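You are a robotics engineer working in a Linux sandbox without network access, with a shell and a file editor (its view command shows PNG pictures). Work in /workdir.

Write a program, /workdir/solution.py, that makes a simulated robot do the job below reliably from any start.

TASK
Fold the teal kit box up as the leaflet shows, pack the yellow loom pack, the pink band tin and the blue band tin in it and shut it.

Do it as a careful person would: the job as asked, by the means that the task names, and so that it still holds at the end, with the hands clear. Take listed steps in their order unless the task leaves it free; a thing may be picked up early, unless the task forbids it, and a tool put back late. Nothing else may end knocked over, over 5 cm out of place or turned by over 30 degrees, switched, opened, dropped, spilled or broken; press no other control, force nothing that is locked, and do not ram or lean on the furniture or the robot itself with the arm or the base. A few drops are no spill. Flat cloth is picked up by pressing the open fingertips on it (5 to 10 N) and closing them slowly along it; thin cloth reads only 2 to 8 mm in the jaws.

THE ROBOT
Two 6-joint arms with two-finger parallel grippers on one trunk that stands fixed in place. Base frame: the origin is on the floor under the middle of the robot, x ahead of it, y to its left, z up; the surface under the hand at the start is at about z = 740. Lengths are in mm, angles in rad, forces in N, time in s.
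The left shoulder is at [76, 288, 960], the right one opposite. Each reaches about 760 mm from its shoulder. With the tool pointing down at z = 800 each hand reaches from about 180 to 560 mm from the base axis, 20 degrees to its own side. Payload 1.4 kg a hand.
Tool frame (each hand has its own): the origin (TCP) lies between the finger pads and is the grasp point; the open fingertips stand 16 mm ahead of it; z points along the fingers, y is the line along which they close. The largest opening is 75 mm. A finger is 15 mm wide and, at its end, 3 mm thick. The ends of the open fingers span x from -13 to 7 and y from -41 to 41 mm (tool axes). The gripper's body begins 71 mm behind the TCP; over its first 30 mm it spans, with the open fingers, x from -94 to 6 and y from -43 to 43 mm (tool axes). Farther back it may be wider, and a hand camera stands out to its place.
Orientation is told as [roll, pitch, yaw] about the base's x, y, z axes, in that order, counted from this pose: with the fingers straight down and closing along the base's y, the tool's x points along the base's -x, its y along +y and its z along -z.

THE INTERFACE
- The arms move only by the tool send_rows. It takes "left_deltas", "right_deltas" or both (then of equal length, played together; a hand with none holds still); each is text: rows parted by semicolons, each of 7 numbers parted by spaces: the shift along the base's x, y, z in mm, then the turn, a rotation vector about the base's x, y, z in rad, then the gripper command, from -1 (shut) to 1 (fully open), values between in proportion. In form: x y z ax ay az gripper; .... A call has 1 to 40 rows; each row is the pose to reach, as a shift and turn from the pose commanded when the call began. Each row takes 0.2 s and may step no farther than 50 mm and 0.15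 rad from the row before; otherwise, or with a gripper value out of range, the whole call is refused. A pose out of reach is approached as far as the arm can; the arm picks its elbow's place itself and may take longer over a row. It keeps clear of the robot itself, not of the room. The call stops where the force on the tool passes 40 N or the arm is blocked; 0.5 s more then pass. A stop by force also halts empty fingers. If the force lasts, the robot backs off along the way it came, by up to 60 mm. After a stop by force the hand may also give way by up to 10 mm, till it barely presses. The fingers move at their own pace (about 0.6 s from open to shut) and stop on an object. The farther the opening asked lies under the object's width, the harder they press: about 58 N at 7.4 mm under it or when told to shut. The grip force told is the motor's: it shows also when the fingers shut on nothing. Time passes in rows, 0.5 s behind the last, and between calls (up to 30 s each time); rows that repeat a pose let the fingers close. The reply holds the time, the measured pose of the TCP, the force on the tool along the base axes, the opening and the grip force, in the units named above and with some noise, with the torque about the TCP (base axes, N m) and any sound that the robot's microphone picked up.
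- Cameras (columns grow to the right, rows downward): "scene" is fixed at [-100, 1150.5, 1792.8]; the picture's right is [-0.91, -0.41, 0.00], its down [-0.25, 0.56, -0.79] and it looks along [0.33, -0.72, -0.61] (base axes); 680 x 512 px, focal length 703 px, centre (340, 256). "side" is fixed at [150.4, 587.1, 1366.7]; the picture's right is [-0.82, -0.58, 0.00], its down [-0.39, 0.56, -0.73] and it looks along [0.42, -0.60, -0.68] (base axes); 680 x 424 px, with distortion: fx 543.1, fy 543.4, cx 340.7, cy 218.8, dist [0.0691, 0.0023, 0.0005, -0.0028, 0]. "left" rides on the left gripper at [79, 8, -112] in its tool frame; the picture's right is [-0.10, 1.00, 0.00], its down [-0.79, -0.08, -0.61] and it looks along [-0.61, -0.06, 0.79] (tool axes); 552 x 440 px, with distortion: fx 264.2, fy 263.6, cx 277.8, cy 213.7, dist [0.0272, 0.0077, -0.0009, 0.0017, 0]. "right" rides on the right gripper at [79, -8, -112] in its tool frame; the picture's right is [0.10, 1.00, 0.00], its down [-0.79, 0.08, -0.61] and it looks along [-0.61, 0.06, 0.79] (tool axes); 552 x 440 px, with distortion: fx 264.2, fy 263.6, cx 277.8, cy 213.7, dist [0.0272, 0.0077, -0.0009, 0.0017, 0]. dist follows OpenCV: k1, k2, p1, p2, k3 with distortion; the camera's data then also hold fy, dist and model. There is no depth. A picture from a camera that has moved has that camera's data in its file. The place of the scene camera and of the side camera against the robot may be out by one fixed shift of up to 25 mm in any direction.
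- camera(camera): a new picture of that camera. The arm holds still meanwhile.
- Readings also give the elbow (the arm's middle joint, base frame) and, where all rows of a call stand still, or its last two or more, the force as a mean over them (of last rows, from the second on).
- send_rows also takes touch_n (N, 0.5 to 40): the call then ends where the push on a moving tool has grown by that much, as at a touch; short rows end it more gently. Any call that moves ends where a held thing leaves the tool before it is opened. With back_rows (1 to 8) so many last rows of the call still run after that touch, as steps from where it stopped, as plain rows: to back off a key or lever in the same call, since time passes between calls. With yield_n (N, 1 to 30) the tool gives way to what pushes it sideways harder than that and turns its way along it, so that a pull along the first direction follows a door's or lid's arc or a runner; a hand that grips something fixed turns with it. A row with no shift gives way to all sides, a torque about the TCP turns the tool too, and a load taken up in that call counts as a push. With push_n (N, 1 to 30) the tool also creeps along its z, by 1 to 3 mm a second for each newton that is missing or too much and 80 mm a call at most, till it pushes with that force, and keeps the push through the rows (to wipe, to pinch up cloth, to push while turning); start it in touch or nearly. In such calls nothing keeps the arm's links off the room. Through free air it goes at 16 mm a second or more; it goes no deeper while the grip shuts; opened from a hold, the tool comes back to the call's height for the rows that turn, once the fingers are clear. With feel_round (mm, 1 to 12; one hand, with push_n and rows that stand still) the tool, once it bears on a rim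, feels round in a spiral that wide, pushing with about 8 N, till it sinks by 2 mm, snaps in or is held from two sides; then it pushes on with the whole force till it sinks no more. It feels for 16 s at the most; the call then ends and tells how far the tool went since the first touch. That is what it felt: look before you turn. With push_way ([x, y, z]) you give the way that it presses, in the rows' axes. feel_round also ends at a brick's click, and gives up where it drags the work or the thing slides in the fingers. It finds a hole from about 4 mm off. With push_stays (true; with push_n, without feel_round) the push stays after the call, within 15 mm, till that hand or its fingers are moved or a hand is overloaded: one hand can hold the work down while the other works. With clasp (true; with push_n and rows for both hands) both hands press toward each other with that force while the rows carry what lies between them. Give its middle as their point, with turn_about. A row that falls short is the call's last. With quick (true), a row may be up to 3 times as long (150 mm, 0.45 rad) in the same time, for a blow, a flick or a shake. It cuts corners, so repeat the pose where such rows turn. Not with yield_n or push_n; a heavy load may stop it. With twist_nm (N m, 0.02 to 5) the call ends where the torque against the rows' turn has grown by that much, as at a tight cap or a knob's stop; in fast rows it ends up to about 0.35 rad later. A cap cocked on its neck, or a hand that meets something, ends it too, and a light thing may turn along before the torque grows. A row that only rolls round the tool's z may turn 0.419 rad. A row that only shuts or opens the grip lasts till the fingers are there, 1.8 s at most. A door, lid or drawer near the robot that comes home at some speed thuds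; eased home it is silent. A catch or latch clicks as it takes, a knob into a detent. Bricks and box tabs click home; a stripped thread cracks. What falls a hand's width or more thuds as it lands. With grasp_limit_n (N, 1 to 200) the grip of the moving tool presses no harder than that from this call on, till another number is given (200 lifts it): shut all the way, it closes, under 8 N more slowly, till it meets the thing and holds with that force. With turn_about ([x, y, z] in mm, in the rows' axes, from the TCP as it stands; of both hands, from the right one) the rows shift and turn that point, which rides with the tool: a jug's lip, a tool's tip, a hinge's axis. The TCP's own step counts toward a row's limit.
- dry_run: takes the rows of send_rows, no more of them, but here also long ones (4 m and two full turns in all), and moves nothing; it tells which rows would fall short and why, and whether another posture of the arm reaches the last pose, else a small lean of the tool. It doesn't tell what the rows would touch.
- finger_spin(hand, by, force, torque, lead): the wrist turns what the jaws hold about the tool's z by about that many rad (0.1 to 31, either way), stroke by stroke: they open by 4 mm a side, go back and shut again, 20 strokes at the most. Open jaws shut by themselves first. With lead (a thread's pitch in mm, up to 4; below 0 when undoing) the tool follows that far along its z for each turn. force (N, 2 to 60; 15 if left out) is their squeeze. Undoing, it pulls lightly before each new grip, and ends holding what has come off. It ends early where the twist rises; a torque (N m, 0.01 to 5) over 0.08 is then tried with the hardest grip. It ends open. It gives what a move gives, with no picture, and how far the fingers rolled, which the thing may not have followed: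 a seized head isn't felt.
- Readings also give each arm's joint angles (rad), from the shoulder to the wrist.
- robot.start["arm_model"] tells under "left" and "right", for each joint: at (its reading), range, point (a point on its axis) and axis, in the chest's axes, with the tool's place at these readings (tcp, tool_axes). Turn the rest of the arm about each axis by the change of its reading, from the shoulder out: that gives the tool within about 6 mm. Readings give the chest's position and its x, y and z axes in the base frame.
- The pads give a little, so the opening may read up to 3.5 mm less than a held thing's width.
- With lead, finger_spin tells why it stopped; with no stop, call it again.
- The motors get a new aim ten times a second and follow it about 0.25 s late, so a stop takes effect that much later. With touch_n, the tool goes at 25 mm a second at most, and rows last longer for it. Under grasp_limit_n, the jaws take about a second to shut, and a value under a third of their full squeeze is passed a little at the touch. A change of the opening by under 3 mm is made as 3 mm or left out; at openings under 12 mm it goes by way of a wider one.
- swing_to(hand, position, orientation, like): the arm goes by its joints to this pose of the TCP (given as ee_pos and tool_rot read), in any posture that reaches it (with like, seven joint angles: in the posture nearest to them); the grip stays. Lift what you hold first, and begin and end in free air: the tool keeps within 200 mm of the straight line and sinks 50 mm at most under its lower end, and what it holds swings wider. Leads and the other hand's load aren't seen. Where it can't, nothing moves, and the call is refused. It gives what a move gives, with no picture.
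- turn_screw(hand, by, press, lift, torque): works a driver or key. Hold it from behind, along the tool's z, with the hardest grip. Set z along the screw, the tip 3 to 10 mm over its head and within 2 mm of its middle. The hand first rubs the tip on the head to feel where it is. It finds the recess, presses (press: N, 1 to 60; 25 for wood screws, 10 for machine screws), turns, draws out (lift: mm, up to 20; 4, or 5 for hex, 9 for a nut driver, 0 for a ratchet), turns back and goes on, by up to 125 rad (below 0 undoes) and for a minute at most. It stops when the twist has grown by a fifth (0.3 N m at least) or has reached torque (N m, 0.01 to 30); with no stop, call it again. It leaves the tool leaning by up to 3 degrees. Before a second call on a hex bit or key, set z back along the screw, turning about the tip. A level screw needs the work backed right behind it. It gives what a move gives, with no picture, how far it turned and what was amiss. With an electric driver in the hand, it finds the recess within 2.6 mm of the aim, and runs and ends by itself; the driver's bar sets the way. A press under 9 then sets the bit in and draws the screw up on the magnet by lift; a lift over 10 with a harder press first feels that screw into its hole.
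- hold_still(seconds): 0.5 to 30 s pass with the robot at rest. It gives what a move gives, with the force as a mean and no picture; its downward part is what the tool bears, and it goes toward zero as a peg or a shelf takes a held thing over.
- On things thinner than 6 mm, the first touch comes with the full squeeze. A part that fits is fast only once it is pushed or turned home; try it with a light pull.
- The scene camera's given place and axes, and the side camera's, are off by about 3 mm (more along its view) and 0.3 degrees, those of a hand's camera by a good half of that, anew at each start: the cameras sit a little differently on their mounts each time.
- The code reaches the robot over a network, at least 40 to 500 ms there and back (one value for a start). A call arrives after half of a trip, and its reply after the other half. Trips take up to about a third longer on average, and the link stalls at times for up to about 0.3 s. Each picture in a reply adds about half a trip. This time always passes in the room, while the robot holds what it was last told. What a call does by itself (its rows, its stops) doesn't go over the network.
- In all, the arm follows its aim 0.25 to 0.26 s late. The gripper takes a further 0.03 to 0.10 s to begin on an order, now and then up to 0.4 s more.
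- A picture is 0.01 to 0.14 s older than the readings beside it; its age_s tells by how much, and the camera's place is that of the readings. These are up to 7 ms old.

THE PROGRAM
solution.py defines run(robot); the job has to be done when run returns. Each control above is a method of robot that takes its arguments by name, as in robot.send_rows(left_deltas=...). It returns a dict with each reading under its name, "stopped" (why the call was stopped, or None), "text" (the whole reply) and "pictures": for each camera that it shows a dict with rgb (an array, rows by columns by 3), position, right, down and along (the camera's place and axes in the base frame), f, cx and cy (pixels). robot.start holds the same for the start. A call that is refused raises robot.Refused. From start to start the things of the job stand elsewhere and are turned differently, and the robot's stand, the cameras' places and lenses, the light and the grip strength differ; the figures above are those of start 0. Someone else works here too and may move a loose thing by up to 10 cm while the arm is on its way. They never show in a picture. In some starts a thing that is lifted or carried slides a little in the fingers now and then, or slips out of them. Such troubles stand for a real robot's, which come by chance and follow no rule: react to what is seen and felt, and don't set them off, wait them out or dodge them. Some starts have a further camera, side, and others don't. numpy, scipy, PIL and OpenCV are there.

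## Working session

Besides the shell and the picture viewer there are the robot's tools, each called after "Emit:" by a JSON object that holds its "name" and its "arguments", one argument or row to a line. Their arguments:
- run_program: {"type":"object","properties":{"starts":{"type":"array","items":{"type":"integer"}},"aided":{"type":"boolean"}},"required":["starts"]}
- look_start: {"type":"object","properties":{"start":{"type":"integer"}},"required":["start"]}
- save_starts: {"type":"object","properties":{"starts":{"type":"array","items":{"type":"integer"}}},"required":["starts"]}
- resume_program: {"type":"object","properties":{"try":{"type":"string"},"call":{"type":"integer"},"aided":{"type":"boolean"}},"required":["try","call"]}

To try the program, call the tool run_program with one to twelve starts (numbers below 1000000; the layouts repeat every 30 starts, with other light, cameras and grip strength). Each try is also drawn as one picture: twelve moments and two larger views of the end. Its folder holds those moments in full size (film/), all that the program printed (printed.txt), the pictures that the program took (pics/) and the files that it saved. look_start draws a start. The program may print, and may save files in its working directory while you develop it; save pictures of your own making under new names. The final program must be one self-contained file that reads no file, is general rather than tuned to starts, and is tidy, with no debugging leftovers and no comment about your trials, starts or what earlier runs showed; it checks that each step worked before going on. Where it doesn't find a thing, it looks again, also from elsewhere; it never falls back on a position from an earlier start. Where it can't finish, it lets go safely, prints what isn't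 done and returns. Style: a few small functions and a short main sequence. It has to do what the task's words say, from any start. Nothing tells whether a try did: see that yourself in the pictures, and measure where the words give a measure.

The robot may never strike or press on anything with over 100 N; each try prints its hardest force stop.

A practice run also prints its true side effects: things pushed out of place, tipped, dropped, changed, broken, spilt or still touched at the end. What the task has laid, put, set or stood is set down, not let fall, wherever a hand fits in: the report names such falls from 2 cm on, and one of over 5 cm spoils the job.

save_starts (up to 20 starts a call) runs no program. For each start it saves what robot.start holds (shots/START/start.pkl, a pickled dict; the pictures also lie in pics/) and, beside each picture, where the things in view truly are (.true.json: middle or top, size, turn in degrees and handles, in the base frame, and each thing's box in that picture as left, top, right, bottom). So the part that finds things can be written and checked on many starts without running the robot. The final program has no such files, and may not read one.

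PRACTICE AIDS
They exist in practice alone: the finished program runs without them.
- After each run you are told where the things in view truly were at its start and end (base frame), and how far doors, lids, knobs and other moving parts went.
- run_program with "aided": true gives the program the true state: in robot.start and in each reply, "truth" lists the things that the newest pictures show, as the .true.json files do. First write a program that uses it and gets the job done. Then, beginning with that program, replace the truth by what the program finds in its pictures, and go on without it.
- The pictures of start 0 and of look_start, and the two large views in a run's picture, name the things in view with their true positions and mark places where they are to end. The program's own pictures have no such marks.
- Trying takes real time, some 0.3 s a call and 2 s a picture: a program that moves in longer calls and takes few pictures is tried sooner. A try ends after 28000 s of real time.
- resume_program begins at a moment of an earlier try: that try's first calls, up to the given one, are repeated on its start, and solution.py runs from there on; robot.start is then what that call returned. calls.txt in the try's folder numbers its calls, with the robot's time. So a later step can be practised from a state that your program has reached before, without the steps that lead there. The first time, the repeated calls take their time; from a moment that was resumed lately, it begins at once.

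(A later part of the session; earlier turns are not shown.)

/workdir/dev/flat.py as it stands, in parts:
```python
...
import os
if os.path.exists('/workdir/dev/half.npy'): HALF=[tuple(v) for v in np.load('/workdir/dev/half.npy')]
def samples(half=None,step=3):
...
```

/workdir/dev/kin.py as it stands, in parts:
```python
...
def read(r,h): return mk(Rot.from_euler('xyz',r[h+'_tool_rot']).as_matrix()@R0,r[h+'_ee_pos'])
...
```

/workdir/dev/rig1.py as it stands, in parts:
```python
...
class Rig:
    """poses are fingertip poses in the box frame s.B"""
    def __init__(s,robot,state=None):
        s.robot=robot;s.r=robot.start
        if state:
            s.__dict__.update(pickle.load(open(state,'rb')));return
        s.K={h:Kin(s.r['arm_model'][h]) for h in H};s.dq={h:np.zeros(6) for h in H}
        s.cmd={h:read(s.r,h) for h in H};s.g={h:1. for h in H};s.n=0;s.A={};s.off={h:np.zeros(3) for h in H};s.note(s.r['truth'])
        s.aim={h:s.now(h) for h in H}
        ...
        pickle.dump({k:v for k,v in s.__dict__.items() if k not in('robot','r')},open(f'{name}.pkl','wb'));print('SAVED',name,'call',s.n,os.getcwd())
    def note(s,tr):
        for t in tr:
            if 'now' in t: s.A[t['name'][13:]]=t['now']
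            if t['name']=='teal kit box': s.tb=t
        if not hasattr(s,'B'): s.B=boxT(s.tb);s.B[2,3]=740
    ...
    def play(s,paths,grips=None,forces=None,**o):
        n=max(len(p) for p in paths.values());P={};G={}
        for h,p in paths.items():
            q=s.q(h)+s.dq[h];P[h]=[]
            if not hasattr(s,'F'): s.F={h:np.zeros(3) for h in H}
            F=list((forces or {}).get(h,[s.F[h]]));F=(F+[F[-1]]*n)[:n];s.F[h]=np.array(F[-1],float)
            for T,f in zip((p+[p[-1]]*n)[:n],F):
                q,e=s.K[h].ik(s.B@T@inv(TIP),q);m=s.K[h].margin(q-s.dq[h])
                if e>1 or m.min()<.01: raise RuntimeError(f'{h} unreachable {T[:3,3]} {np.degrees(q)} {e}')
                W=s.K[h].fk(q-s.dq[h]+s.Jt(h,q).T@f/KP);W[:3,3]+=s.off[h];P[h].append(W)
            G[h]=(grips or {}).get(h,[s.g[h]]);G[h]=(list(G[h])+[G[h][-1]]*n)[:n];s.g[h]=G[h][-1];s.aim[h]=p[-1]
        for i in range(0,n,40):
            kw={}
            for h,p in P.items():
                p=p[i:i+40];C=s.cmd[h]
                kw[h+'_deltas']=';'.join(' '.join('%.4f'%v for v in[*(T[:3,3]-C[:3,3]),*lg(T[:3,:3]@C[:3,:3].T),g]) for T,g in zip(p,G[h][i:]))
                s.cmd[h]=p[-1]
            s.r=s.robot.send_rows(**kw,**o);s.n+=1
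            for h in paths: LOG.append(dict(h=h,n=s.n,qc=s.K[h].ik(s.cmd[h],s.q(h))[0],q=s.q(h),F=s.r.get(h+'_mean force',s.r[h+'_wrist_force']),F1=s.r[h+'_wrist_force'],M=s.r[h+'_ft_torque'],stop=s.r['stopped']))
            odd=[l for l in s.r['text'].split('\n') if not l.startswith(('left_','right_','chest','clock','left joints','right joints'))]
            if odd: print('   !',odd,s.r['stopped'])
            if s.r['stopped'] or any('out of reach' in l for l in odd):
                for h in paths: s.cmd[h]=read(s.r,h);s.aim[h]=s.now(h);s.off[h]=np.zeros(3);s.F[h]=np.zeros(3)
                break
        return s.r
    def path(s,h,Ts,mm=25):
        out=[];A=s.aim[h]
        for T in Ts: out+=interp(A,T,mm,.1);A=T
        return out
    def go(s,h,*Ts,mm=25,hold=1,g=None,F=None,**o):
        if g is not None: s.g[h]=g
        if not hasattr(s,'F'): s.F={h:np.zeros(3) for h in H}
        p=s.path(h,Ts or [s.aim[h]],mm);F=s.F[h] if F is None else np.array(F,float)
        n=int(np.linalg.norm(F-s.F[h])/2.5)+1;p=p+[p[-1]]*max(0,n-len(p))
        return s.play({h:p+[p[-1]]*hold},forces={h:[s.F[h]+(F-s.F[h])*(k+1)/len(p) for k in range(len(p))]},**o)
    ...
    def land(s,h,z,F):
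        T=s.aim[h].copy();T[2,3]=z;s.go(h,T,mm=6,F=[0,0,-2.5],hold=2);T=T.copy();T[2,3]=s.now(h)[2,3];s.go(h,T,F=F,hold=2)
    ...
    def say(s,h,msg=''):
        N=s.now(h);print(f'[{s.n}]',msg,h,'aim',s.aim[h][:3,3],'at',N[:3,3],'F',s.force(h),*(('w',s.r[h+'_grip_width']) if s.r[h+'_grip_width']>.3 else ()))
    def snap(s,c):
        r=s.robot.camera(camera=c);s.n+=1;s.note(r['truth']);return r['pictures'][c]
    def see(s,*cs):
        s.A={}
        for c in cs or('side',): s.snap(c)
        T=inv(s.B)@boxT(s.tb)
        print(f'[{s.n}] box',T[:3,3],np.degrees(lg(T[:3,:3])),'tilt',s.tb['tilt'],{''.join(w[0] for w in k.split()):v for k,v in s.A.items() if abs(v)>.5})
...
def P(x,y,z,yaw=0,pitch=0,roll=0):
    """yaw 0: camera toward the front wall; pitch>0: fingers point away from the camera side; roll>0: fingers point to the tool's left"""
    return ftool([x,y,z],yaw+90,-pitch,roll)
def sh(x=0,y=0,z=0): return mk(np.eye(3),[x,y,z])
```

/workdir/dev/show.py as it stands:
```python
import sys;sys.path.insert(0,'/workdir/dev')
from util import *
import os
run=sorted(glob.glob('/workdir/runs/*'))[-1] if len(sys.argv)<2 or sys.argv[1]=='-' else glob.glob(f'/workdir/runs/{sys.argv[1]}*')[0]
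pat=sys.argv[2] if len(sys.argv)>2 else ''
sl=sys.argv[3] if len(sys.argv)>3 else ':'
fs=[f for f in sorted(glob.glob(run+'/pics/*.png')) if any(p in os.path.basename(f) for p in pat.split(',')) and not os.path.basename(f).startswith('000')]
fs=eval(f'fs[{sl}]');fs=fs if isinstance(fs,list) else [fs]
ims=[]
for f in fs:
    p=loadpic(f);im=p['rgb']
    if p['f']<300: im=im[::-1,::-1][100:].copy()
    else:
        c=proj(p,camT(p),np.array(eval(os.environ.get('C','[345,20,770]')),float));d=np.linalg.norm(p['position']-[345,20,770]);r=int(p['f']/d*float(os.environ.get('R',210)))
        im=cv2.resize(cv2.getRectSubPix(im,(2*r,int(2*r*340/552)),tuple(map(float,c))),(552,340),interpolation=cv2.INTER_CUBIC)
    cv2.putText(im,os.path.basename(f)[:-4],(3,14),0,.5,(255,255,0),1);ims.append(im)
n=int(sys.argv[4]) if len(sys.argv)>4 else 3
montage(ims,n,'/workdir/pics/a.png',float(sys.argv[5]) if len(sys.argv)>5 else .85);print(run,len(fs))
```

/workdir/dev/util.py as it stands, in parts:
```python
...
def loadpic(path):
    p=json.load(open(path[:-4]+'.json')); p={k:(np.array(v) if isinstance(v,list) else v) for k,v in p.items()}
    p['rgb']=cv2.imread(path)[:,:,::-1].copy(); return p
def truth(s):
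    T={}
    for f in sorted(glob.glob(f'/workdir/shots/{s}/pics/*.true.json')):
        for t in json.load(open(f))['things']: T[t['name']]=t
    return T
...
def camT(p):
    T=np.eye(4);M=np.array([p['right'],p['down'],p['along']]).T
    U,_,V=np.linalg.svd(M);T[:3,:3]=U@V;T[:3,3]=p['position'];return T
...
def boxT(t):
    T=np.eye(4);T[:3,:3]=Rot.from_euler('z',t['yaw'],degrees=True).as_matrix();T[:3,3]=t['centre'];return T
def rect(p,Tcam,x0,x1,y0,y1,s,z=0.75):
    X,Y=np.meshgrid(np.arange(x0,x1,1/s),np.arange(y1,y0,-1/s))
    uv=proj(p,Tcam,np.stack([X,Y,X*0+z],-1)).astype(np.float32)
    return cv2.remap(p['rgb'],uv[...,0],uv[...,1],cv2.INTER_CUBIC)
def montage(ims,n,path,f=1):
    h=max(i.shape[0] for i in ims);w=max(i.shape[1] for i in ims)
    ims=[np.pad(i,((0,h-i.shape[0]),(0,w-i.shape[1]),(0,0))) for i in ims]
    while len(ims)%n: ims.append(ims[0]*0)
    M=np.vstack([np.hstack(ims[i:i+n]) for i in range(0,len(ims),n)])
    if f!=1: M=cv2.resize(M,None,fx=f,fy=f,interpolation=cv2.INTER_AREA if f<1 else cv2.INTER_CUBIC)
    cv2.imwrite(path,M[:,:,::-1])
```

Emit:
{"name": "resume_program", "arguments": {
  "try": "009_start29",
  "call": 25,
  "aided": true
}}

```text
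start 29: the program ran to its end; ended at 69 s after 18 calls; force stops 0; side effects: kit box is still touched; picture: runs/013_start29/film.png
truly, at the start (base frame, mm): teal kit box middle [345.0, 20.0, 741.0], turned -99.0 degrees; yellow loom pack middle [407.0, -291.0, 758.0], turned -46.0 degrees; teal kit box inside top [349.0, 19.0, 742.0], turned -99.0 degrees; pink band tin middle [300.0, -395.0, 757.0], turned -46.0 degrees; blue band tin middle [353.0, -343.0, 757.0], turned -46.0 degrees; party goods board middle [353.0, -343.0, 744.0], turned -46.0 degrees; teal kit box front wall middle [270.0, 32.0, 741.0], turned to 0.0 degrees (shut 90.0, open 0.0); teal kit box right front ear middle [255.0, -72.0, 741.0], turned to -0.0 degrees (shut 90.0, open 0.0); teal kit box right outer wall middle [327.0, -90.0, 741.0], turned to -0.0 degrees (shut 90.0, open 0.0); teal kit box right inner wall middle [319.0, -143.0, 741.0], turned to -0.0 degrees (shut 90.0, open 0.0); teal kit box right wall top middle [323.0, -117.0, 741.0], turned to -0.0 degrees (shut 90.0, open 0.0); teal kit box left front ear middle [288.0, 136.0, 741.0], turned to -0.0 degrees (shut 90.0, open 0.0); teal kit box back wall middle [420.0, 8.0, 741.0], turned to -0.0 degrees (shut 90.0, open 0.0); teal kit box left outer wall middle [362.0, 130.0, 741.0], turned to -0.0 degrees (shut 90.0, open 0.0); teal kit box right back ear middle [402.0, -96.0, 741.0], turned to 0.0 degrees (shut 90.0, open 0.0); teal kit box left wall top middle [366.0, 157.0, 741.0], turned to -0.0 degrees (shut 90.0, open 0.0)
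truly, at the end (base frame, mm): teal kit box middle [345.0, 20.0, 741.0], turned -99.0 degrees; yellow loom pack middle [407.0, -291.0, 758.0], turned -46.0 degrees; teal kit box inside top [349.0, 20.0, 742.0], turned -99.0 degrees; pink band tin middle [300.0, -395.0, 757.0], turned -46.0 degrees; blue band tin middle [353.0, -343.0, 757.0], turned -46.0 degrees; teal kit box right inner wall middle [319.0, -143.0, 742.0], turned to -0.3 degrees (shut 90.0, open 0.0); teal kit box left outer wall middle [362.0, 130.0, 741.0], turned to 0.0 degrees (shut 90.0, open 0.0); teal kit box right wall top middle [323.0, -116.0, 741.0], turned to 2.0 degrees (shut 90.0, open 0.0); teal kit box right outer wall middle [327.0, -89.0, 741.0], turned to 0.1 degrees (shut 90.0, open 0.0); teal kit box back wall middle [420.0, 8.0, 741.0], turned to 0.0 degrees (shut 90.0, open 0.0); teal kit box right front ear middle [255.0, -72.0, 741.0], turned to 0.0 degrees (shut 90.0, open 0.0); teal kit box left back ear middle [435.0, 112.0, 741.0], turned to 0.0 degrees (shut 90.0, open 0.0); teal kit box front wall middle [270.0, 32.0, 741.0], turned to 0.0 degrees (shut 90.0, open 0.0); teal kit box left wall top middle [367.0, 157.0, 741.0], turned to -0.0 degrees (shut 90.0, open 0.0); teal kit box left front ear middle [288.0, 136.0, 741.0], turned to 0.0 degrees (shut 90.0, open 0.0); teal kit box left inner wall middle [371.0, 183.0, 741.0], turned to -0.0 degrees (shut 90.0, open 0.0)
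truly, parts that move: teal kit box front wall turns from 90 (shut) to 0 (open) degrees: 0 at the start, 0 to 0 on the way, 0 at the end; teal kit box right front ear turns from 90 (shut) to 0 (open) degrees: -0 at the start, -0 to -0 on the way, 0 at the end; teal kit box right outer wall turns from 90 (shut) to 0 (open) degrees: -0 at the start, -0 to 6.6 on the way, 0.1 at the end; teal kit box right inner wall turns from 90 (shut) to 0 (open) degrees: -0 at the start, -0.3 to 14.9 on the way, -0.3 at the end; teal kit box right wall top turns from 90 (shut) to 0 (open) degrees: -0 at the start, -0.4 to 16.6 on the way, 2 at the end; teal kit box left front ear turns from 90 (shut) to 0 (open) degrees: -0 at the start, -0 to -0 on the way, 0 at the end; teal kit box back wall turns from 90 (shut) to 0 (open) degrees: -0 at the start, -0 to -0 on the way, 0 at the end; teal kit box left outer wall turns from 90 (shut) to 0 (open) degrees: -0 at the start, -0 to -0 on the way, 0 at the end
[31]  right aim [142.6 -25.   41.4] at [120.9 -19.4  44.5] F [-0.9 -0.   0.2] w 75.0
[32] box [0. 0. 1.] [0. 0. 0.] tilt 0 {'row': 0.9}
[34] box [0. 0. 1.] [0. 0. 0.] tilt 0 {'row': 0.9}
[40]  right aim [142.6 -25.   41.4] at [137.5 -29.   39.9] F [-3.   0.2  1.6] w 75.0
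[41] box [0. 0. 1.] [0. 0. 0.] tilt 0 {'riw': 14.9, 'rwt': 16.6, 'row': 6.6}
[43] box [0. 0. 1.] [0. 0. 0.] tilt 0 {'rwt': 2.0}
SAVED a call 43 /workdir/runs/013_start29
```

```bash
cd /workdir; python3 - <<'E'
s=open('dev/rig1.py').read()
s=s.replace("""        if state:
            s.__dict__.update(pickle.load(open(state,'rb')));return
""","""        if isinstance(state,tuple):
            import glob
            state=glob.glob(f'/workdir/runs/{state[0]:03d}*')[0]+f'/st{state[1]}.pkl'
        if state:
            s.__dict__.update(pickle.load(open(state,'rb')));return
""")
s=s.replace("""    def note(s,tr):""","""    def auto(s): pickle.dump({k:v for k,v in s.__dict__.items() if k not in('robot','r')},open(f'st{s.n}.pkl','wb'))
    def note(s,tr):""")
s=s.replace("""s.F[h]=np.zeros(3)
                break
        return s.r""","""s.F[h]=np.zeros(3)
                break
        s.auto();return s.r""")
s=s.replace("s.note(r['truth']);return r['pictures'][c]","s.note(r['truth']);s.auto();return r['pictures'][c]")
open('dev/rig1.py','w').write(s)
E
cat > solution.py <<'E'
import sys;sys.path.insert(0,'/workdir/dev')
from rig1 import *
def run(robot):
    g=Rig(robot,'/workdir/runs/009_start29/a.pkl')
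    p=lambda x,z,r=3:P(x,-25,z,0,0,r)@sh(0,37.5)
    for k in range(2):
        g.go('right',p(194,10),F=[0,0,0],g=1)
        g.land('right',p(0,0)[2,3],[0,0,-1.5]);z=g.aim['right'][2,3]-p(0,0)[2,3]
        g.go('right',p(189,z),F=[-4,0,-1.5],mm=3,hold=1)
        g.go('right',F=[-4,0,0],hold=0)
        if k==0:
            g.go('right',p(188.5,z+10),F=[-4,0,.5],mm=5,hold=0)
            g.go('right',p(200,z+10),F=[0,0,0]);g.see('right')
    g.go('right',p(188.5,z+10),p(186,z+25),p(180,z+40),F=[-4,0,.5],mm=7,hold=0);g.say('right');g.see('right')
    g.go('right',p(160,40,25),p(130,25,35),F=[0,0,0],mm=8);g.say('right');g.see('right','side')
    g.go('right',p(100,25,20),mm=8);g.say('right');g.see('right','side')
    g.go('right',p(86,30,0),mm=8);g.say('right');g.see('right','side')
    g.go('right',p(130,20,30),mm=8);g.say('right');g.see('right','side')
    g.go('right',p(190,20,30),mm=8);g.say('right');g.see('right','side')
E
```

```text
(no output)
```

Emit:
{"name": "resume_program", "arguments": {
  "try": "009_start29",
  "call": 25,
  "aided": true
}}

```text
start 29: the program ran to its end; ended at 81 s after 30 calls; force stops 0; side effects: kit box is still touched; picture: runs/014_start29/film.png
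truly, at the start (base frame, mm): teal kit box middle [345.0, 20.0, 741.0], turned -99.0 degrees; yellow loom pack middle [407.0, -291.0, 758.0], turned -46.0 degrees; teal kit box inside top [349.0, 19.0, 742.0], turned -99.0 degrees; pink band tin middle [300.0, -395.0, 757.0], turned -46.0 degrees; blue band tin middle [353.0, -343.0, 757.0], turned -46.0 degrees; party goods board middle [353.0, -343.0, 744.0], turned -46.0 degrees; teal kit box front wall middle [270.0, 32.0, 741.0], turned to 0.0 degrees (shut 90.0, open 0.0); teal kit box right front ear middle [255.0, -72.0, 741.0], turned to -0.0 degrees (shut 90.0, open 0.0); teal kit box right outer wall middle [327.0, -90.0, 741.0], turned to -0.0 degrees (shut 90.0, open 0.0); teal kit box right inner wall middle [319.0, -143.0, 741.0], turned to -0.0 degrees (shut 90.0, open 0.0); teal kit box right wall top middle [323.0, -117.0, 741.0], turned to -0.0 degrees (shut 90.0, open 0.0); teal kit box left front ear middle [288.0, 136.0, 741.0], turned to -0.0 degrees (shut 90.0, open 0.0); teal kit box back wall middle [420.0, 8.0, 741.0], turned to -0.0 degrees (shut 90.0, open 0.0); teal kit box left outer wall middle [362.0, 130.0, 741.0], turned to -0.0 degrees (shut 90.0, open 0.0); teal kit box right back ear middle [402.0, -96.0, 741.0], turned to 0.0 degrees (shut 90.0, open 0.0); teal kit box left wall top middle [366.0, 157.0, 741.0], turned to -0.0 degrees (shut 90.0, open 0.0)
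truly, at the end (base frame, mm): teal kit box middle [345.0, 21.0, 741.0], turned -99.0 degrees; yellow loom pack middle [407.0, -291.0, 758.0], turned -46.0 degrees; teal kit box inside top [349.0, 21.0, 742.0], turned -99.0 degrees; pink band tin middle [300.0, -395.0, 757.0], turned -46.0 degrees; blue band tin middle [353.0, -343.0, 757.0], turned -46.0 degrees; teal kit box right inner wall middle [321.0, -126.0, 787.0], turned to 6.4 degrees (shut 90.0, open 0.0); teal kit box right wall top middle [324.0, -109.0, 766.0], turned to 15.6 degrees (shut 90.0, open 0.0); teal kit box right outer wall middle [328.0, -85.0, 753.0], turned to 28.2 degrees (shut 90.0, open 0.0); teal kit box left outer wall middle [363.0, 131.0, 741.0], turned to 0.0 degrees (shut 90.0, open 0.0); teal kit box right front ear middle [255.0, -71.0, 741.0], turned to 0.0 degrees (shut 90.0, open 0.0); teal kit box back wall middle [420.0, 9.0, 741.0], turned to 0.0 degrees (shut 90.0, open 0.0); teal kit box left back ear middle [435.0, 114.0, 741.0], turned to 0.0 degrees (shut 90.0, open 0.0); teal kit box front wall middle [270.0, 34.0, 741.0], turned to 0.0 degrees (shut 90.0, open 0.0); teal kit box left wall top middle [367.0, 158.0, 741.0], turned to -0.0 degrees (shut 90.0, open 0.0); teal kit box left front ear middle [289.0, 137.0, 741.0], turned to 0.0 degrees (shut 90.0, open 0.0); teal kit box right back ear middle [402.0, -94.0, 741.0], turned to 0.0 degrees (shut 90.0, open 0.0)
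truly, parts that move: teal kit box front wall turns from 90 (shut) to 0 (open) degrees: 0 at the start, 0 to 0 on the way, 0 at the end; teal kit box right front ear turns from 90 (shut) to 0 (open) degrees: -0 at the start, -0 to -0 on the way, 0 at the end; teal kit box right outer wall turns from 90 (shut) to 0 (open) degrees: -0 at the start, -0 to 57.1 on the way, 28.2 at the end; teal kit box right inner wall turns from 90 (shut) to 0 (open) degrees: -0 at the start, -0 to 14.4 on the way, 6.4 at the end; teal kit box right wall top turns from 90 (shut) to 0 (open) degrees: -0 at the start, -0 to 28.5 on the way, 15.6 at the end; teal kit box left front ear turns from 90 (shut) to 0 (open) degrees: -0 at the start, -0 to -0 on the way, 0 at the end; teal kit box back wall turns from 90 (shut) to 0 (open) degrees: -0 at the start, -0 to -0 on the way, 0 at the end; teal kit box left outer wall turns from 90 (shut) to 0 (open) degrees: -0 at the start, -0 to -0 on the way, 0 at the end
[33] box [0. 0. 1.] [0. 0. 0.] tilt 0 {'riw': 0.9, 'rwt': 1.2}
[39]  right aim [142.6 -25.   41.3] at [137.3 -27.9  39.8] F [-2.8 -0.   1.4] w 75.0
[40] box [0. 0. 1.] [0. 0. 0.] tilt 0 {'riw': 14.4, 'rwt': 15.0, 'row': 8.7}
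[41]  right aim [ 99.3 -25.   46.5] at [106.4 -30.   41.8] F [-3.5 -0.1 -0.8] w 75.0
[43] box [0. 0. 1.] [0. 0. 0.] tilt 0 {'riw': 11.6, 'rwt': 28.5, 'row': 17.0}
[44]  right aim [ 64.8 -25.   37.8] at [ 70.6 -31.4  34.4] F [-1.1 -0.1 -0.2] w 75.0
[46] box [0. 0. 1.] [0. 0. 0.] tilt 0 {'row': 53.3, 'rwt': 15.9, 'riw': 6.6}
   ! ['right hand out of reach, approached as far as the arm can: row 4 (row 4: the arm would meet the other arm; short by 5.0 mm and 0.07 rad)'] None
[47]  right aim [ 74.  -33.7  40.5] at [ 74.  -33.7  40.5] F [0. 0. 0.] w 74.3
[49] box [-1.  -0.2  1. ] [0. 0. 0.] tilt 0 {'rwt': 19.3, 'riw': 8.2, 'row': 57.1}
[50]  right aim [ 97.5 -25.   38.8] at [ 80.5 -26.8  24.6] F [19.1  1.4 19.9] w 75.0
[52] box [-1.  -0.2  1. ] [0. 0. 0.] tilt 0 {'row': 31.5, 'rwt': 21.3, 'riw': 8.7}
[53]  right aim [157.5 -25.   38.8] at [132.6 -17.4  26.4] F [26.3 -0.9 24.5] w 75.0
[55] box [-1.  -0.2  1. ] [0. 0. 0.] tilt 0 {'riw': 6.4, 'rwt': 15.6, 'row': 28.2}
```

```bash
cd /workdir; python3 dev/show.py - side,right 2: 4 .75
```

```text
/workdir/runs/014_start29 11
```

View /workdir/pics/a.png

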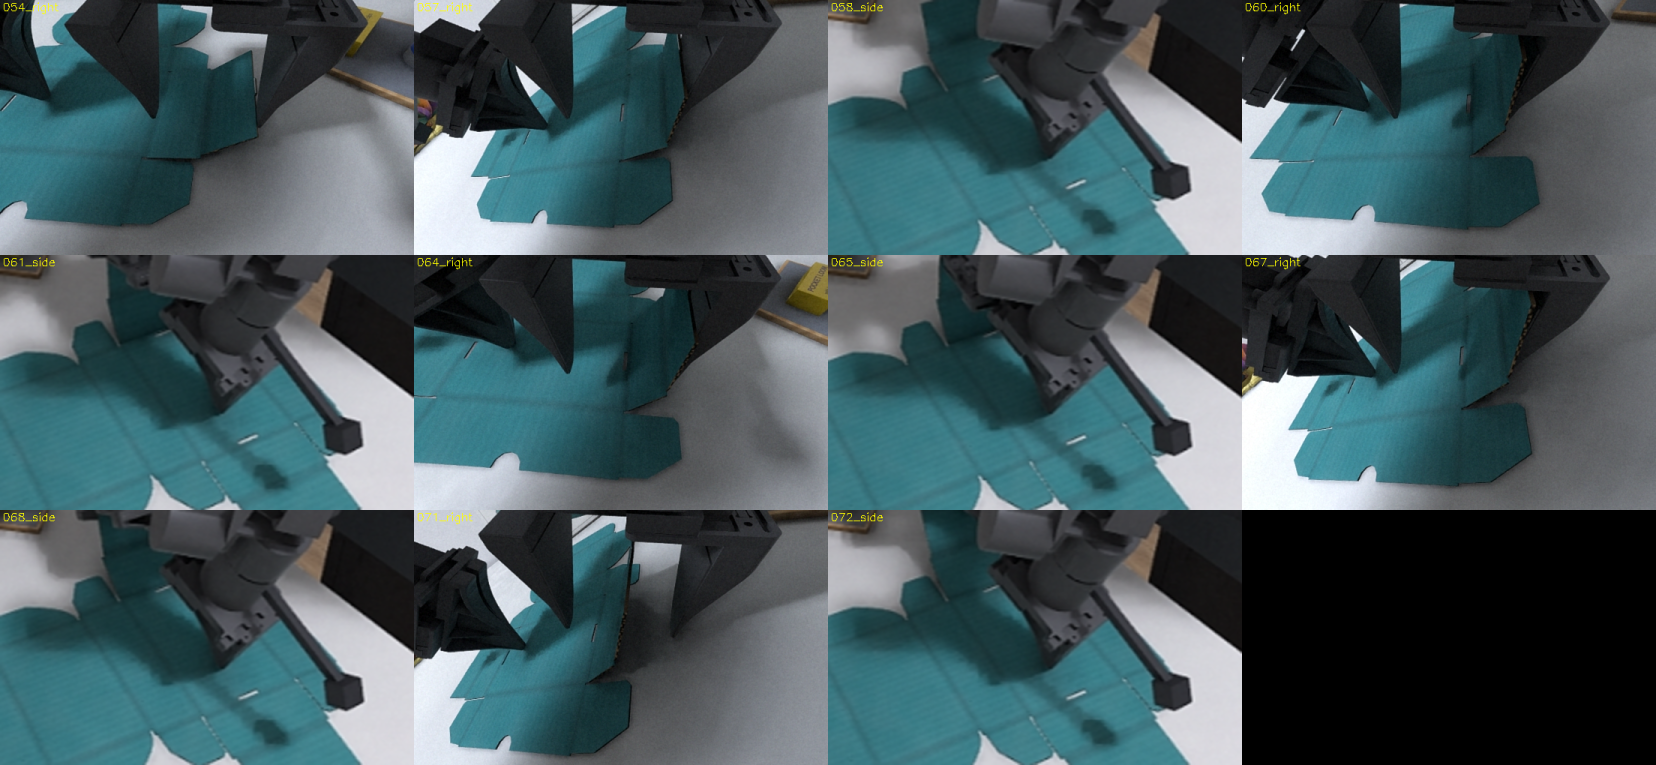

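```bash
cd /workdir; cat > solution.py <<'E'
import sys;sys.path.insert(0,'/workdir/dev')
from rig1 import *
def run(robot):
    g=Rig(robot,(14,46))
    p=lambda x,z,r=3:P(x,-25,z,0,0,r)@sh(0,37.5)
    g.go('right',p(175,12,25),mm=6);g.say('right');g.see('right')
    robot.hold_still(seconds=15);g.n+=1;g.see('right')
    g.go('right',p(185,90,20),p(260,90,20),mm=15);g.see('right')
    c=lambda x,z,r=50:P(x,0,z,0,0,r)
    g.go('right',c(220,10),g=-1)
    for a in (60,75,90,105,120):
        A=np.radians(a);f=lambda A:c(85.7+35*np.cos(A)+2*np.sin(A),35*np.sin(A)-2*np.cos(A),max(50,np.degrees(A)-50))
        g.go('right',c(140,12),*[f(t) for t in np.arange(.6,A,.2)],f(A),mm=10);g.say('right',a);g.see('right')
        g.go('right',*[f(t) for t in np.arange(A,.6,-.2)],c(140,12),mm=10);g.see('right')
E
```

```text
(no output)
```

Emit:
{"name": "resume_program", "arguments": {
  "try": "014_start29",
  "call": 46,
  "aided": true
}}

```text
start 29: the program ran to its end; ended at 133 s after 27 calls; force stops 0; side effects: kit box is still touched; picture: runs/015_start29/film.png
truly, at the start (base frame, mm): teal kit box middle [345.0, 20.0, 741.0], turned -99.0 degrees; yellow loom pack middle [407.0, -291.0, 758.0], turned -46.0 degrees; teal kit box inside top [349.0, 19.0, 742.0], turned -99.0 degrees; pink band tin middle [300.0, -395.0, 757.0], turned -46.0 degrees; blue band tin middle [353.0, -343.0, 757.0], turned -46.0 degrees; party goods board middle [353.0, -343.0, 744.0], turned -46.0 degrees; teal kit box front wall middle [270.0, 32.0, 741.0], turned to 0.0 degrees (shut 90.0, open 0.0); teal kit box right front ear middle [255.0, -72.0, 741.0], turned to -0.0 degrees (shut 90.0, open 0.0); teal kit box right outer wall middle [327.0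, -90.0, 741.0], turned to -0.0 degrees (shut 90.0, open 0.0); teal kit box right inner wall middle [319.0, -143.0, 741.0], turned to -0.0 degrees (shut 90.0, open 0.0); teal kit box right wall top middle [323.0, -117.0, 741.0], turned to -0.0 degrees (shut 90.0, open 0.0); teal kit box left front ear middle [288.0, 136.0, 741.0], turned to -0.0 degrees (shut 90.0, open 0.0); teal kit box back wall middle [420.0, 8.0, 741.0], turned to -0.0 degrees (shut 90.0, open 0.0); teal kit box left outer wall middle [362.0, 130.0, 741.0], turned to -0.0 degrees (shut 90.0, open 0.0); teal kit box right back ear middle [402.0, -96.0, 741.0], turned to 0.0 degrees (shut 90.0, open 0.0); teal kit box left wall top middle [366.0, 157.0, 741.0], turned to -0.0 degrees (shut 90.0, open 0.0)
truly, at the end (base frame, mm): teal kit box middle [345.0, 20.0, 741.0], turned -99.0 degrees; yellow loom pack middle [407.0, -291.0, 758.0], turned -46.0 degrees; teal kit box inside top [349.0, 20.0, 742.0], turned -99.0 degrees; pink band tin middle [300.0, -395.0, 757.0], turned -46.0 degrees; blue band tin middle [353.0, -343.0, 757.0], turned -46.0 degrees; teal kit box right wall top middle [327.0, -88.0, 787.0], turned to 15.5 degrees (shut 90.0, open 0.0); teal kit box right outer wall middle [329.0, -76.0, 763.0], turned to 61.4 degrees (shut 90.0, open 0.0); teal kit box right inner wall middle [327.0, -92.0, 814.0], turned to 6.6 degrees (shut 90.0, open 0.0); teal kit box left outer wall middle [363.0, 130.0, 741.0], turned to 0.0 degrees (shut 90.0, open 0.0); teal kit box right front ear middle [255.0, -72.0, 741.0], turned to 0.0 degrees (shut 90.0, open 0.0); teal kit box back wall middle [420.0, 8.0, 741.0], turned to 0.0 degrees (shut 90.0, open 0.0); teal kit box left back ear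 middle [435.0, 113.0, 741.0], turned to 0.0 degrees (shut 90.0, open 0.0); teal kit box front wall middle [270.0, 33.0, 741.0], turned to 0.0 degrees (shut 90.0, open 0.0); teal kit box left wall top middle [367.0, 157.0, 741.0], turned to -0.0 degrees (shut 90.0, open 0.0); teal kit box right back ear middle [401.0, -95.0, 741.0], turned to 0.0 degrees (shut 90.0, open 0.0); teal kit box left front ear middle [288.0, 136.0, 741.0], turned to 0.0 degrees (shut 90.0, open 0.0)
truly, parts that move: teal kit box front wall turns from 90 (shut) to 0 (open) degrees: 0 at the start, 0 to 0 on the way, 0 at the end; teal kit box right front ear turns from 90 (shut) to 0 (open) degrees: -0 at the start, -0 to -0 on the way, 0 at the end; teal kit box right outer wall turns from 90 (shut) to 0 (open) degrees: -0 at the start, -0 to 119.1 on the way, 61.4 at the end; teal kit box right inner wall turns from 90 (shut) to 0 (open) degrees: -0 at the start, -0 to 14.4 on the way, 6.6 at the end; teal kit box right wall top turns from 90 (shut) to 0 (open) degrees: -0 at the start, -0 to 28.5 on the way, 15.5 at the end; teal kit box left front ear turns from 90 (shut) to 0 (open) degrees: -0 at the start, -0 to -0 on the way, 0 at the end; teal kit box back wall turns from 90 (shut) to 0 (open) degrees: -0 at the start, -0 to -0 on the way, 0 at the end; teal kit box left outer wall turns from 90 (shut) to 0 (open) degrees: -0 at the start, -0 to -0 on the way, 0 at the end
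[47]  right aim [141.  -25.   27.8] at [139.5 -27.7  25.9] F [0.6 0.1 1.5] w 75.0
[48] box [0. 0. 1.] [0. 0. 0.] tilt 0 {'riw': 6.7, 'rwt': 15.6, 'row': 24.9}
[50] box [0. 0. 1.] [0. 0. 0.] tilt 0 {'riw': 6.7, 'rwt': 15.6, 'row': 24.9}
[52] box [0. 0. 1.] [0. 0. 0.] tilt 0 {'riw': 6.7, 'rwt': 15.6, 'row': 24.9}
[54] 60 right aim [104.9   0.   29.3] at [107.3  -5.8  22.6] F [-0.2 -0.   0.9]
[55] box [0. 0. 1.] [0. 0. 0.] tilt 0 {'rwt': 15.5, 'row': 52.3, 'riw': 6.6}
[57] box [0. 0. 1.] [0. 0. 0.] tilt 0 {'rwt': 15.5, 'riw': 6.6, 'row': 28.4}
[58] 75 right aim [96.7  0.  33.3] at [99.4 -5.6 25.6] F [-0.2 -0.   1. ]
[59] box [0. 0. 1.] [0. 0. 0.] tilt 0 {'rwt': 15.5, 'row': 66.0, 'riw': 6.6}
[61] box [0. 0. 1.] [0. 0. 0.] tilt 0 {'rwt': 15.5, 'riw': 6.6, 'row': 31.7}
[62] 90 right aim [87.7  0.  35. ] at [89.6 -5.1 29.9] F [-0.4 -0.2  0.3]
[63] box [0. 0. 1.] [0. 0. 0.] tilt 0 {'rwt': 15.6, 'row': 84.7, 'riw': 6.6}
[65] box [0. 0. 1.] [0. 0. 0.] tilt 0 {'rwt': 15.6, 'riw': 6.6, 'row': 41.8}
[66] 105 right aim [78.6  0.  34.3] at [78.8 -0.8 33.4] F [-3.2  0.5 -0.4]
[67] box [0. 0. 1.] [0. 0. 0.] tilt 0 {'rwt': 15.5, 'row': 101.4, 'riw': 6.6}
[69] box [0. 0. 1.] [0. 0. 0.] tilt 0 {'rwt': 15.5, 'riw': 6.6, 'row': 51.0}
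[70] 120 right aim [69.9  0.  31.3] at [67.  -2.3 31.1] F [1.  0.3 0.8]
[71] box [0. 0. 1.] [0. 0. 0.] tilt 0 {'row': 119.1, 'rwt': 15.5, 'riw': 6.6}
[73] box [0. 0. 1.] [0. 0. 0.] tilt 0 {'rwt': 15.5, 'row': 61.4, 'riw': 6.6}
```

```bash
cd /workdir; cat > solution.py <<'E'
import sys;sys.path.insert(0,'/workdir/dev')
from rig1 import *
def run(robot):
    g=Rig(robot,(15,71))
    c=lambda x,z,r=50:P(x,0,z,0,0,r)
    f=lambda A:c(85.7+35*np.cos(A)+2*np.sin(A),35*np.sin(A)-2*np.cos(A),60)
    for a in (135,150,165,180):
        A=np.radians(a)
        g.go('right',f(A),mm=5);g.say('right',a);g.see('right')
    g.go('right',*[f(t) for t in np.arange(A,1,-.2)],c(140,22),mm=10);g.see('right')
E
```

```text
(no output)
```

Emit:
{"name": "resume_program", "arguments": {
  "try": "015_start29",
  "call": 71,
  "aided": true
}}

```text
start 29: the program ran to its end; ended at 140 s after 10 calls; force stops 0; side effects: kit box is still touched; picture: runs/016_start29/film.png
truly, at the start (base frame, mm): teal kit box middle [345.0, 20.0, 741.0], turned -99.0 degrees; yellow loom pack middle [407.0, -291.0, 758.0], turned -46.0 degrees; teal kit box inside top [349.0, 19.0, 742.0], turned -99.0 degrees; pink band tin middle [300.0, -395.0, 757.0], turned -46.0 degrees; blue band tin middle [353.0, -343.0, 757.0], turned -46.0 degrees; party goods board middle [353.0, -343.0, 744.0], turned -46.0 degrees; teal kit box front wall middle [270.0, 32.0, 741.0], turned to 0.0 degrees (shut 90.0, open 0.0); teal kit box right front ear middle [255.0, -72.0, 741.0], turned to -0.0 degrees (shut 90.0, open 0.0); teal kit box right outer wall middle [327.0, -90.0, 741.0], turned to -0.0 degrees (shut 90.0, open 0.0); teal kit box right inner wall middle [319.0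, -143.0, 741.0], turned to -0.0 degrees (shut 90.0, open 0.0); teal kit box right wall top middle [323.0, -117.0, 741.0], turned to -0.0 degrees (shut 90.0, open 0.0); teal kit box left front ear middle [288.0, 136.0, 741.0], turned to -0.0 degrees (shut 90.0, open 0.0); teal kit box back wall middle [420.0, 8.0, 741.0], turned to -0.0 degrees (shut 90.0, open 0.0); teal kit box left outer wall middle [362.0, 130.0, 741.0], turned to -0.0 degrees (shut 90.0, open 0.0); teal kit box right back ear middle [402.0, -96.0, 741.0], turned to 0.0 degrees (shut 90.0, open 0.0); teal kit box left wall top middle [366.0, 157.0, 741.0], turned to -0.0 degrees (shut 90.0, open 0.0)
truly, at the end (base frame, mm): teal kit box middle [345.0, 20.0, 741.0], turned -99.0 degrees; yellow loom pack middle [407.0, -291.0, 758.0], turned -46.0 degrees; teal kit box inside top [349.0, 20.0, 742.0], turned -99.0 degrees; pink band tin middle [300.0, -395.0, 757.0], turned -46.0 degrees; blue band tin middle [353.0, -343.0, 757.0], turned -46.0 degrees; teal kit box right outer wall middle [331.0, -62.0, 766.0], turned to 94.7 degrees (shut 90.0, open 0.0); teal kit box left outer wall middle [363.0, 130.0, 741.0], turned to 0.0 degrees (shut 90.0, open 0.0); teal kit box right wall top middle [332.0, -59.0, 793.0], turned to 12.4 degrees (shut 90.0, open 0.0); teal kit box right front ear middle [255.0, -72.0, 741.0], turned to 0.0 degrees (shut 90.0, open 0.0); teal kit box back wall middle [420.0, 8.0, 741.0], turned to 0.0 degrees (shut 90.0, open 0.0); teal kit box right inner wall middle [333.0, -50.0, 818.0], turned to 4.9 degrees (shut 90.0, open 0.0); teal kit box left back ear middle [435.0, 113.0, 741.0], turned to 0.0 degrees (shut 90.0, open 0.0); teal kit box front wall middle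 [270.0, 33.0, 741.0], turned to 0.0 degrees (shut 90.0, open 0.0); teal kit box left wall top middle [367.0, 157.0, 741.0], turned to -0.0 degrees (shut 90.0, open 0.0); teal kit box right back ear middle [401.0, -95.0, 741.0], turned to 0.0 degrees (shut 90.0, open 0.0); teal kit box left front ear middle [288.0, 136.0, 741.0], turned to 0.0 degrees (shut 90.0, open 0.0)
truly, parts that move: teal kit box front wall turns from 90 (shut) to 0 (open) degrees: 0 at the start, 0 to 0 on the way, 0 at the end; teal kit box right front ear turns from 90 (shut) to 0 (open) degrees: -0 at the start, -0 to -0 on the way, 0 at the end; teal kit box right outer wall turns from 90 (shut) to 0 (open) degrees: -0 at the start, -0 to 170 on the way, 94.7 at the end; teal kit box right inner wall turns from 90 (shut) to 0 (open) degrees: -0 at the start, -0 to 6.7 on the way, 4.9 at the end; teal kit box right wall top turns from 90 (shut) to 0 (open) degrees: -0 at the start, -0 to 15.9 on the way, 12.4 at the end; teal kit box left front ear turns from 90 (shut) to 0 (open) degrees: -0 at the start, -0 to -0 on the way, 0 at the end; teal kit box back wall turns from 90 (shut) to 0 (open) degrees: -0 at the start, -0 to -0 on the way, 0 at the end; teal kit box left outer wall turns from 90 (shut) to 0 (open) degrees: -0 at the start, -0 to -0 on the way, 0 at the end
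[72] 135 right aim [62.4  0.  26.2] at [60.5 -3.4 27. ] F [ 0.1 -0.2 -1.3]
[73] box [0. 0. 1.] [0. 0. 0.] tilt 0 {'row': 130.0, 'rwt': 15.5, 'riw': 6.6}
[74] 150 right aim [56.4  0.  19.2] at [54.8 -3.2 21.1] F [-0.7 -0.1 -1.2]
[75] box [0. 0. 1.] [0. 0. 0.] tilt 0 {'row': 142.4, 'rwt': 15.5, 'riw': 6.6}
[76] 165 right aim [52.4  0.  11. ] at [50.3 -3.4 13.4] F [-0.  -0.3 -1.2]
[77] box [0. 0. 1.] [0. 0. 0.] tilt 0 {'row': 155.9, 'rwt': 15.5, 'riw': 6.6}
[78] 180 right aim [50.7  0.   2. ] at [48.2 -2.2  4.7] F [-0.1 -0.4 -1.5]
[79] box [0. 0. 1.] [0. 0. 0.] tilt 0 {'row': 170.0, 'rwt': 12.4, 'riw': 4.9}
[81] box [0. 0. 1.] [0. 0. 0.] tilt 0 {'row': 94.7, 'rwt': 12.4, 'riw': 4.9}
```

```bash
cd /workdir; python3 - <<'E'
import sys;sys.path.insert(0,'dev')
from util import *
T=truth(0);print([(k,{a:b for a,b in v.items() if a not in('box','name')}) for k,v in T.items() if 'kit box ' not in k or 'lid' in k][:12])
half=np.load('dev/half.npy');out=np.vstack([half,half[::-1]*[-1,1]])
ims=[]
for s in range(30):
    T=truth(s);im=np.full((260,300,3),255,np.uint8)
    f=lambda P:np.stack([170-P[:,1]/4,240-P[:,0]/4],1).astype(np.int32)
    B=boxT(T['teal kit box']);cv2.fillPoly(im,[f(out@B[:2,:2].T+B[:2,3])],(0,150,150))
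    for k,v in T.items():
        if 'kit box' in k or 'goal' in k or 'size' not in v: continue
        A=boxT(v);c=np.array([[1,1],[1,-1],[-1,-1],[-1,1]])*np.array(v['size'][:2])/2
        cv2.polylines(im,[f(c@A[:2,:2].T+A[:2,3])],True,(200,0,0),1)
    for y in(300,-300):
        c=tuple(map(int,f(np.array([[60,y]]))[0]));cv2.circle(im,c,4,(0,0,0),-1);cv2.circle(im,c,140,(150,150,150),1)
    cv2.line(im,(60,202),(280,202),(0,0,0),1)
    cv2.putText(im,f"{s} {B[0,3]:.0f},{B[1,3]:.0f},{T['teal kit box']['yaw']:.0f}",(3,14),0,.45,(0,0,0),1);ims.append(im)
montage(ims,6,'pics/a.png')
E
```

```text
[('teal kit box', {'centre': [397.0, 58.0, 741.0], 'size': [171.0, 102.0, 2.0], 'yaw': -69.0, 'tilt': 0, 'foot_top_z': [740.0, 742.0]}), ('yellow loom pack', {'centre': [430.0, -267.0, 759.0], 'size': [70.0, 34.0, 20.0], 'yaw': -157.0, 'tilt': 1, 'foot_top_z': [748.0, 769.0]}), ('pink band tin', {'centre': [371.0, -130.0, 759.0], 'size': [42.0, 42.0, 19.0], 'yaw': -157.0, 'tilt': 1, 'foot_top_z': [749.0, 769.0]}), ('blue band tin', {'centre': [401.0, -199.0, 759.0], 'size': [42.0, 42.0, 19.0], 'yaw': -157.0, 'tilt': 1, 'foot_top_z': [749.0, 768.0]}), ('party goods board', {'centre': [401.0, -198.0, 745.0], 'size': [130.0, 240.0, 8.0], 'yaw': -157.0, 'tilt': 1, 'foot_top_z': [740.0, 750.0]})]
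```

View /workdir/pics/a.png

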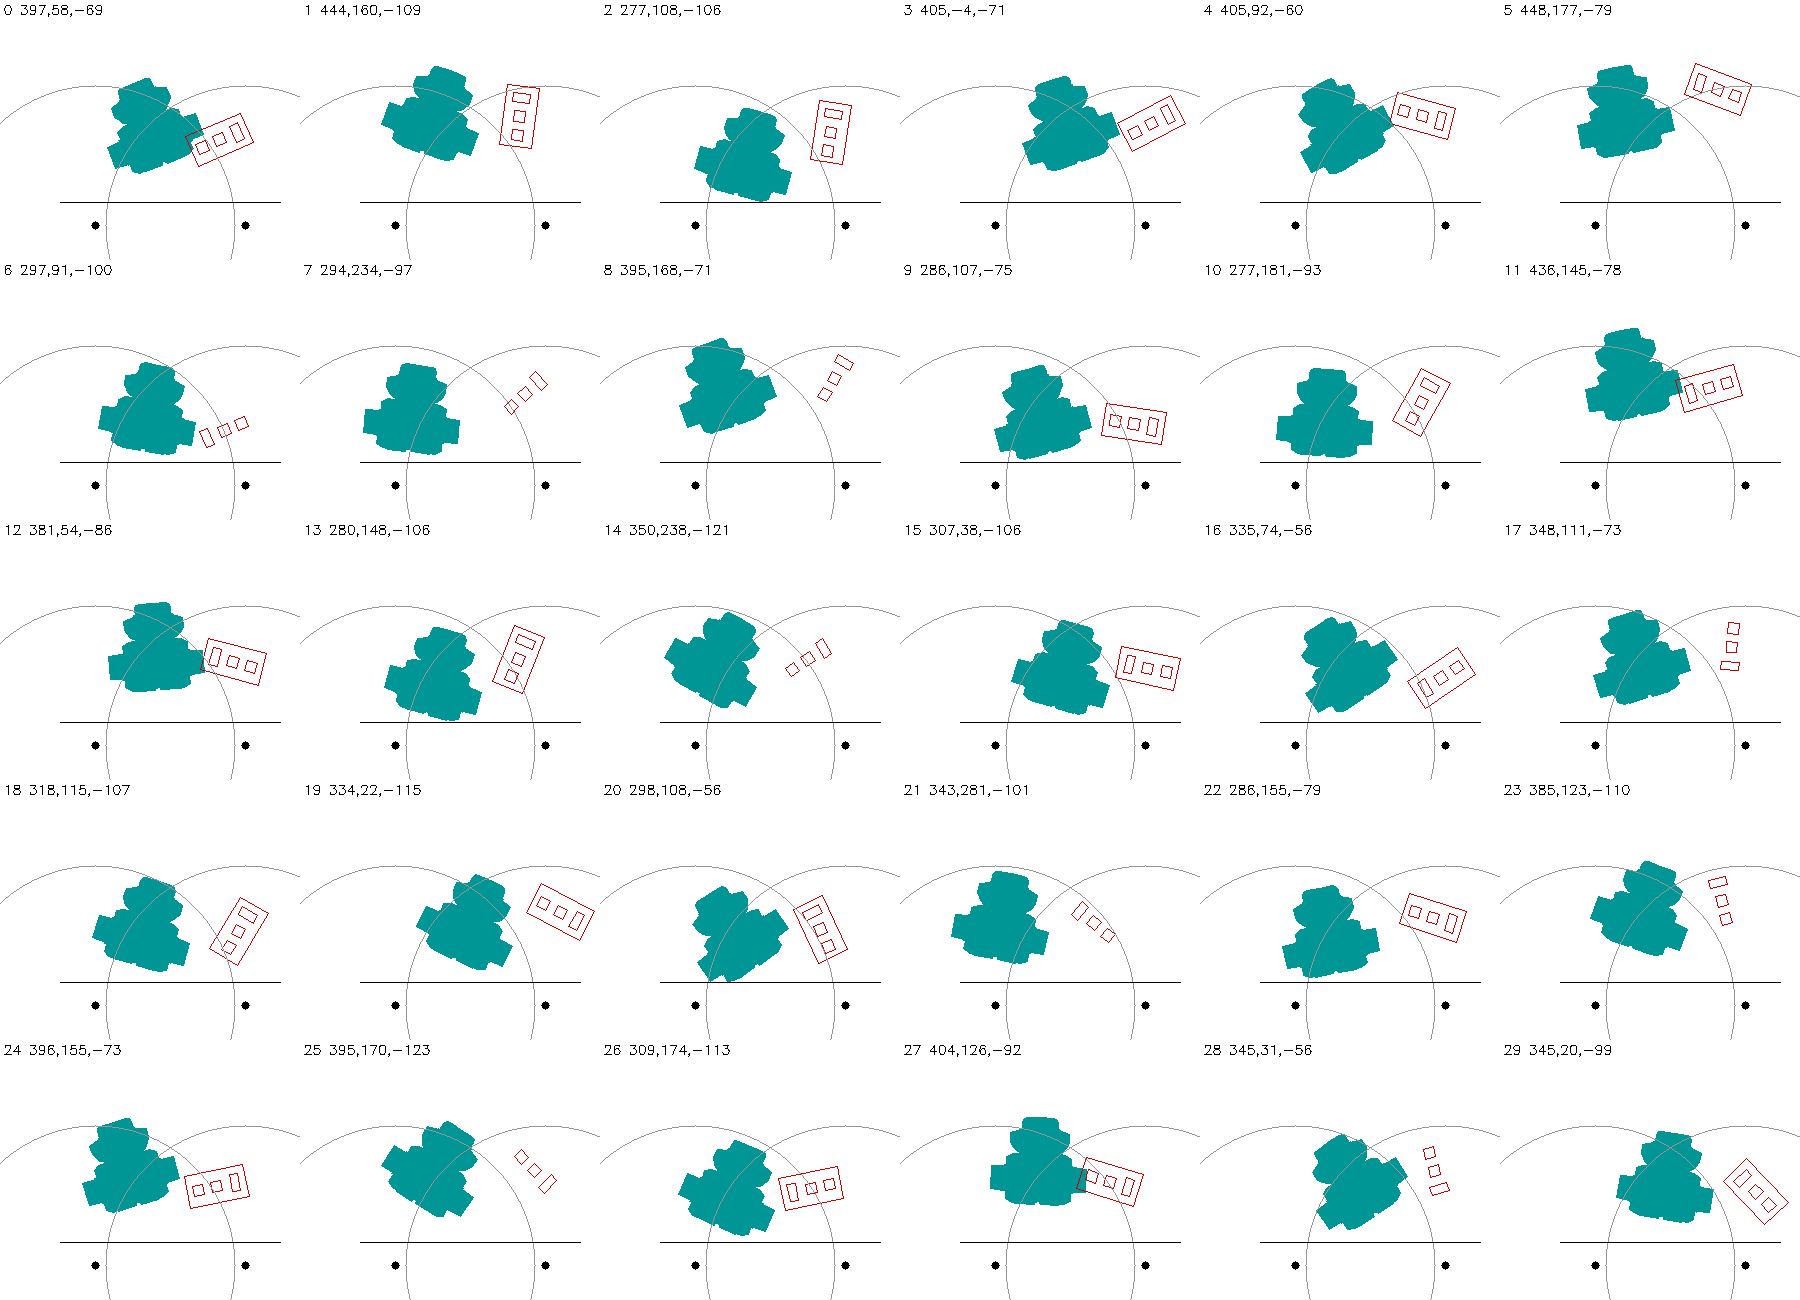

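```bash
cd /workdir; python3 - <<'E'
import sys;sys.path.insert(0,'dev')
from util import *
ims=[]
for s in range(30):
    p=loadpic(f'shots/{s}/pics/000_scene.png')
    B=np.eye(4);B[:3,:3]=Rot.from_euler('z',-90,degrees=True).as_matrix();B[2,3]=740
    im=rect(p,np.linalg.inv(B)@camT(p),-620,520,0,900,.27)
    for x in range(100,900,100): cv2.line(im,(0,int((900-x)*.27)),(6,int((900-x)*.27)),(255,0,0),1)
    cv2.line(im,(int(620*.27),0),(int(620*.27),8),(255,0,0),1)
    cv2.putText(im,f"{s} z{truth(s).get('pink band tin',truth(s).get('blue band tin'))['centre'][2]:.0f}",(10,14),0,.5,(255,0,0),1);ims.append(im)
montage(ims,6,'pics/a.png')
E
```

```text
(no output)
```

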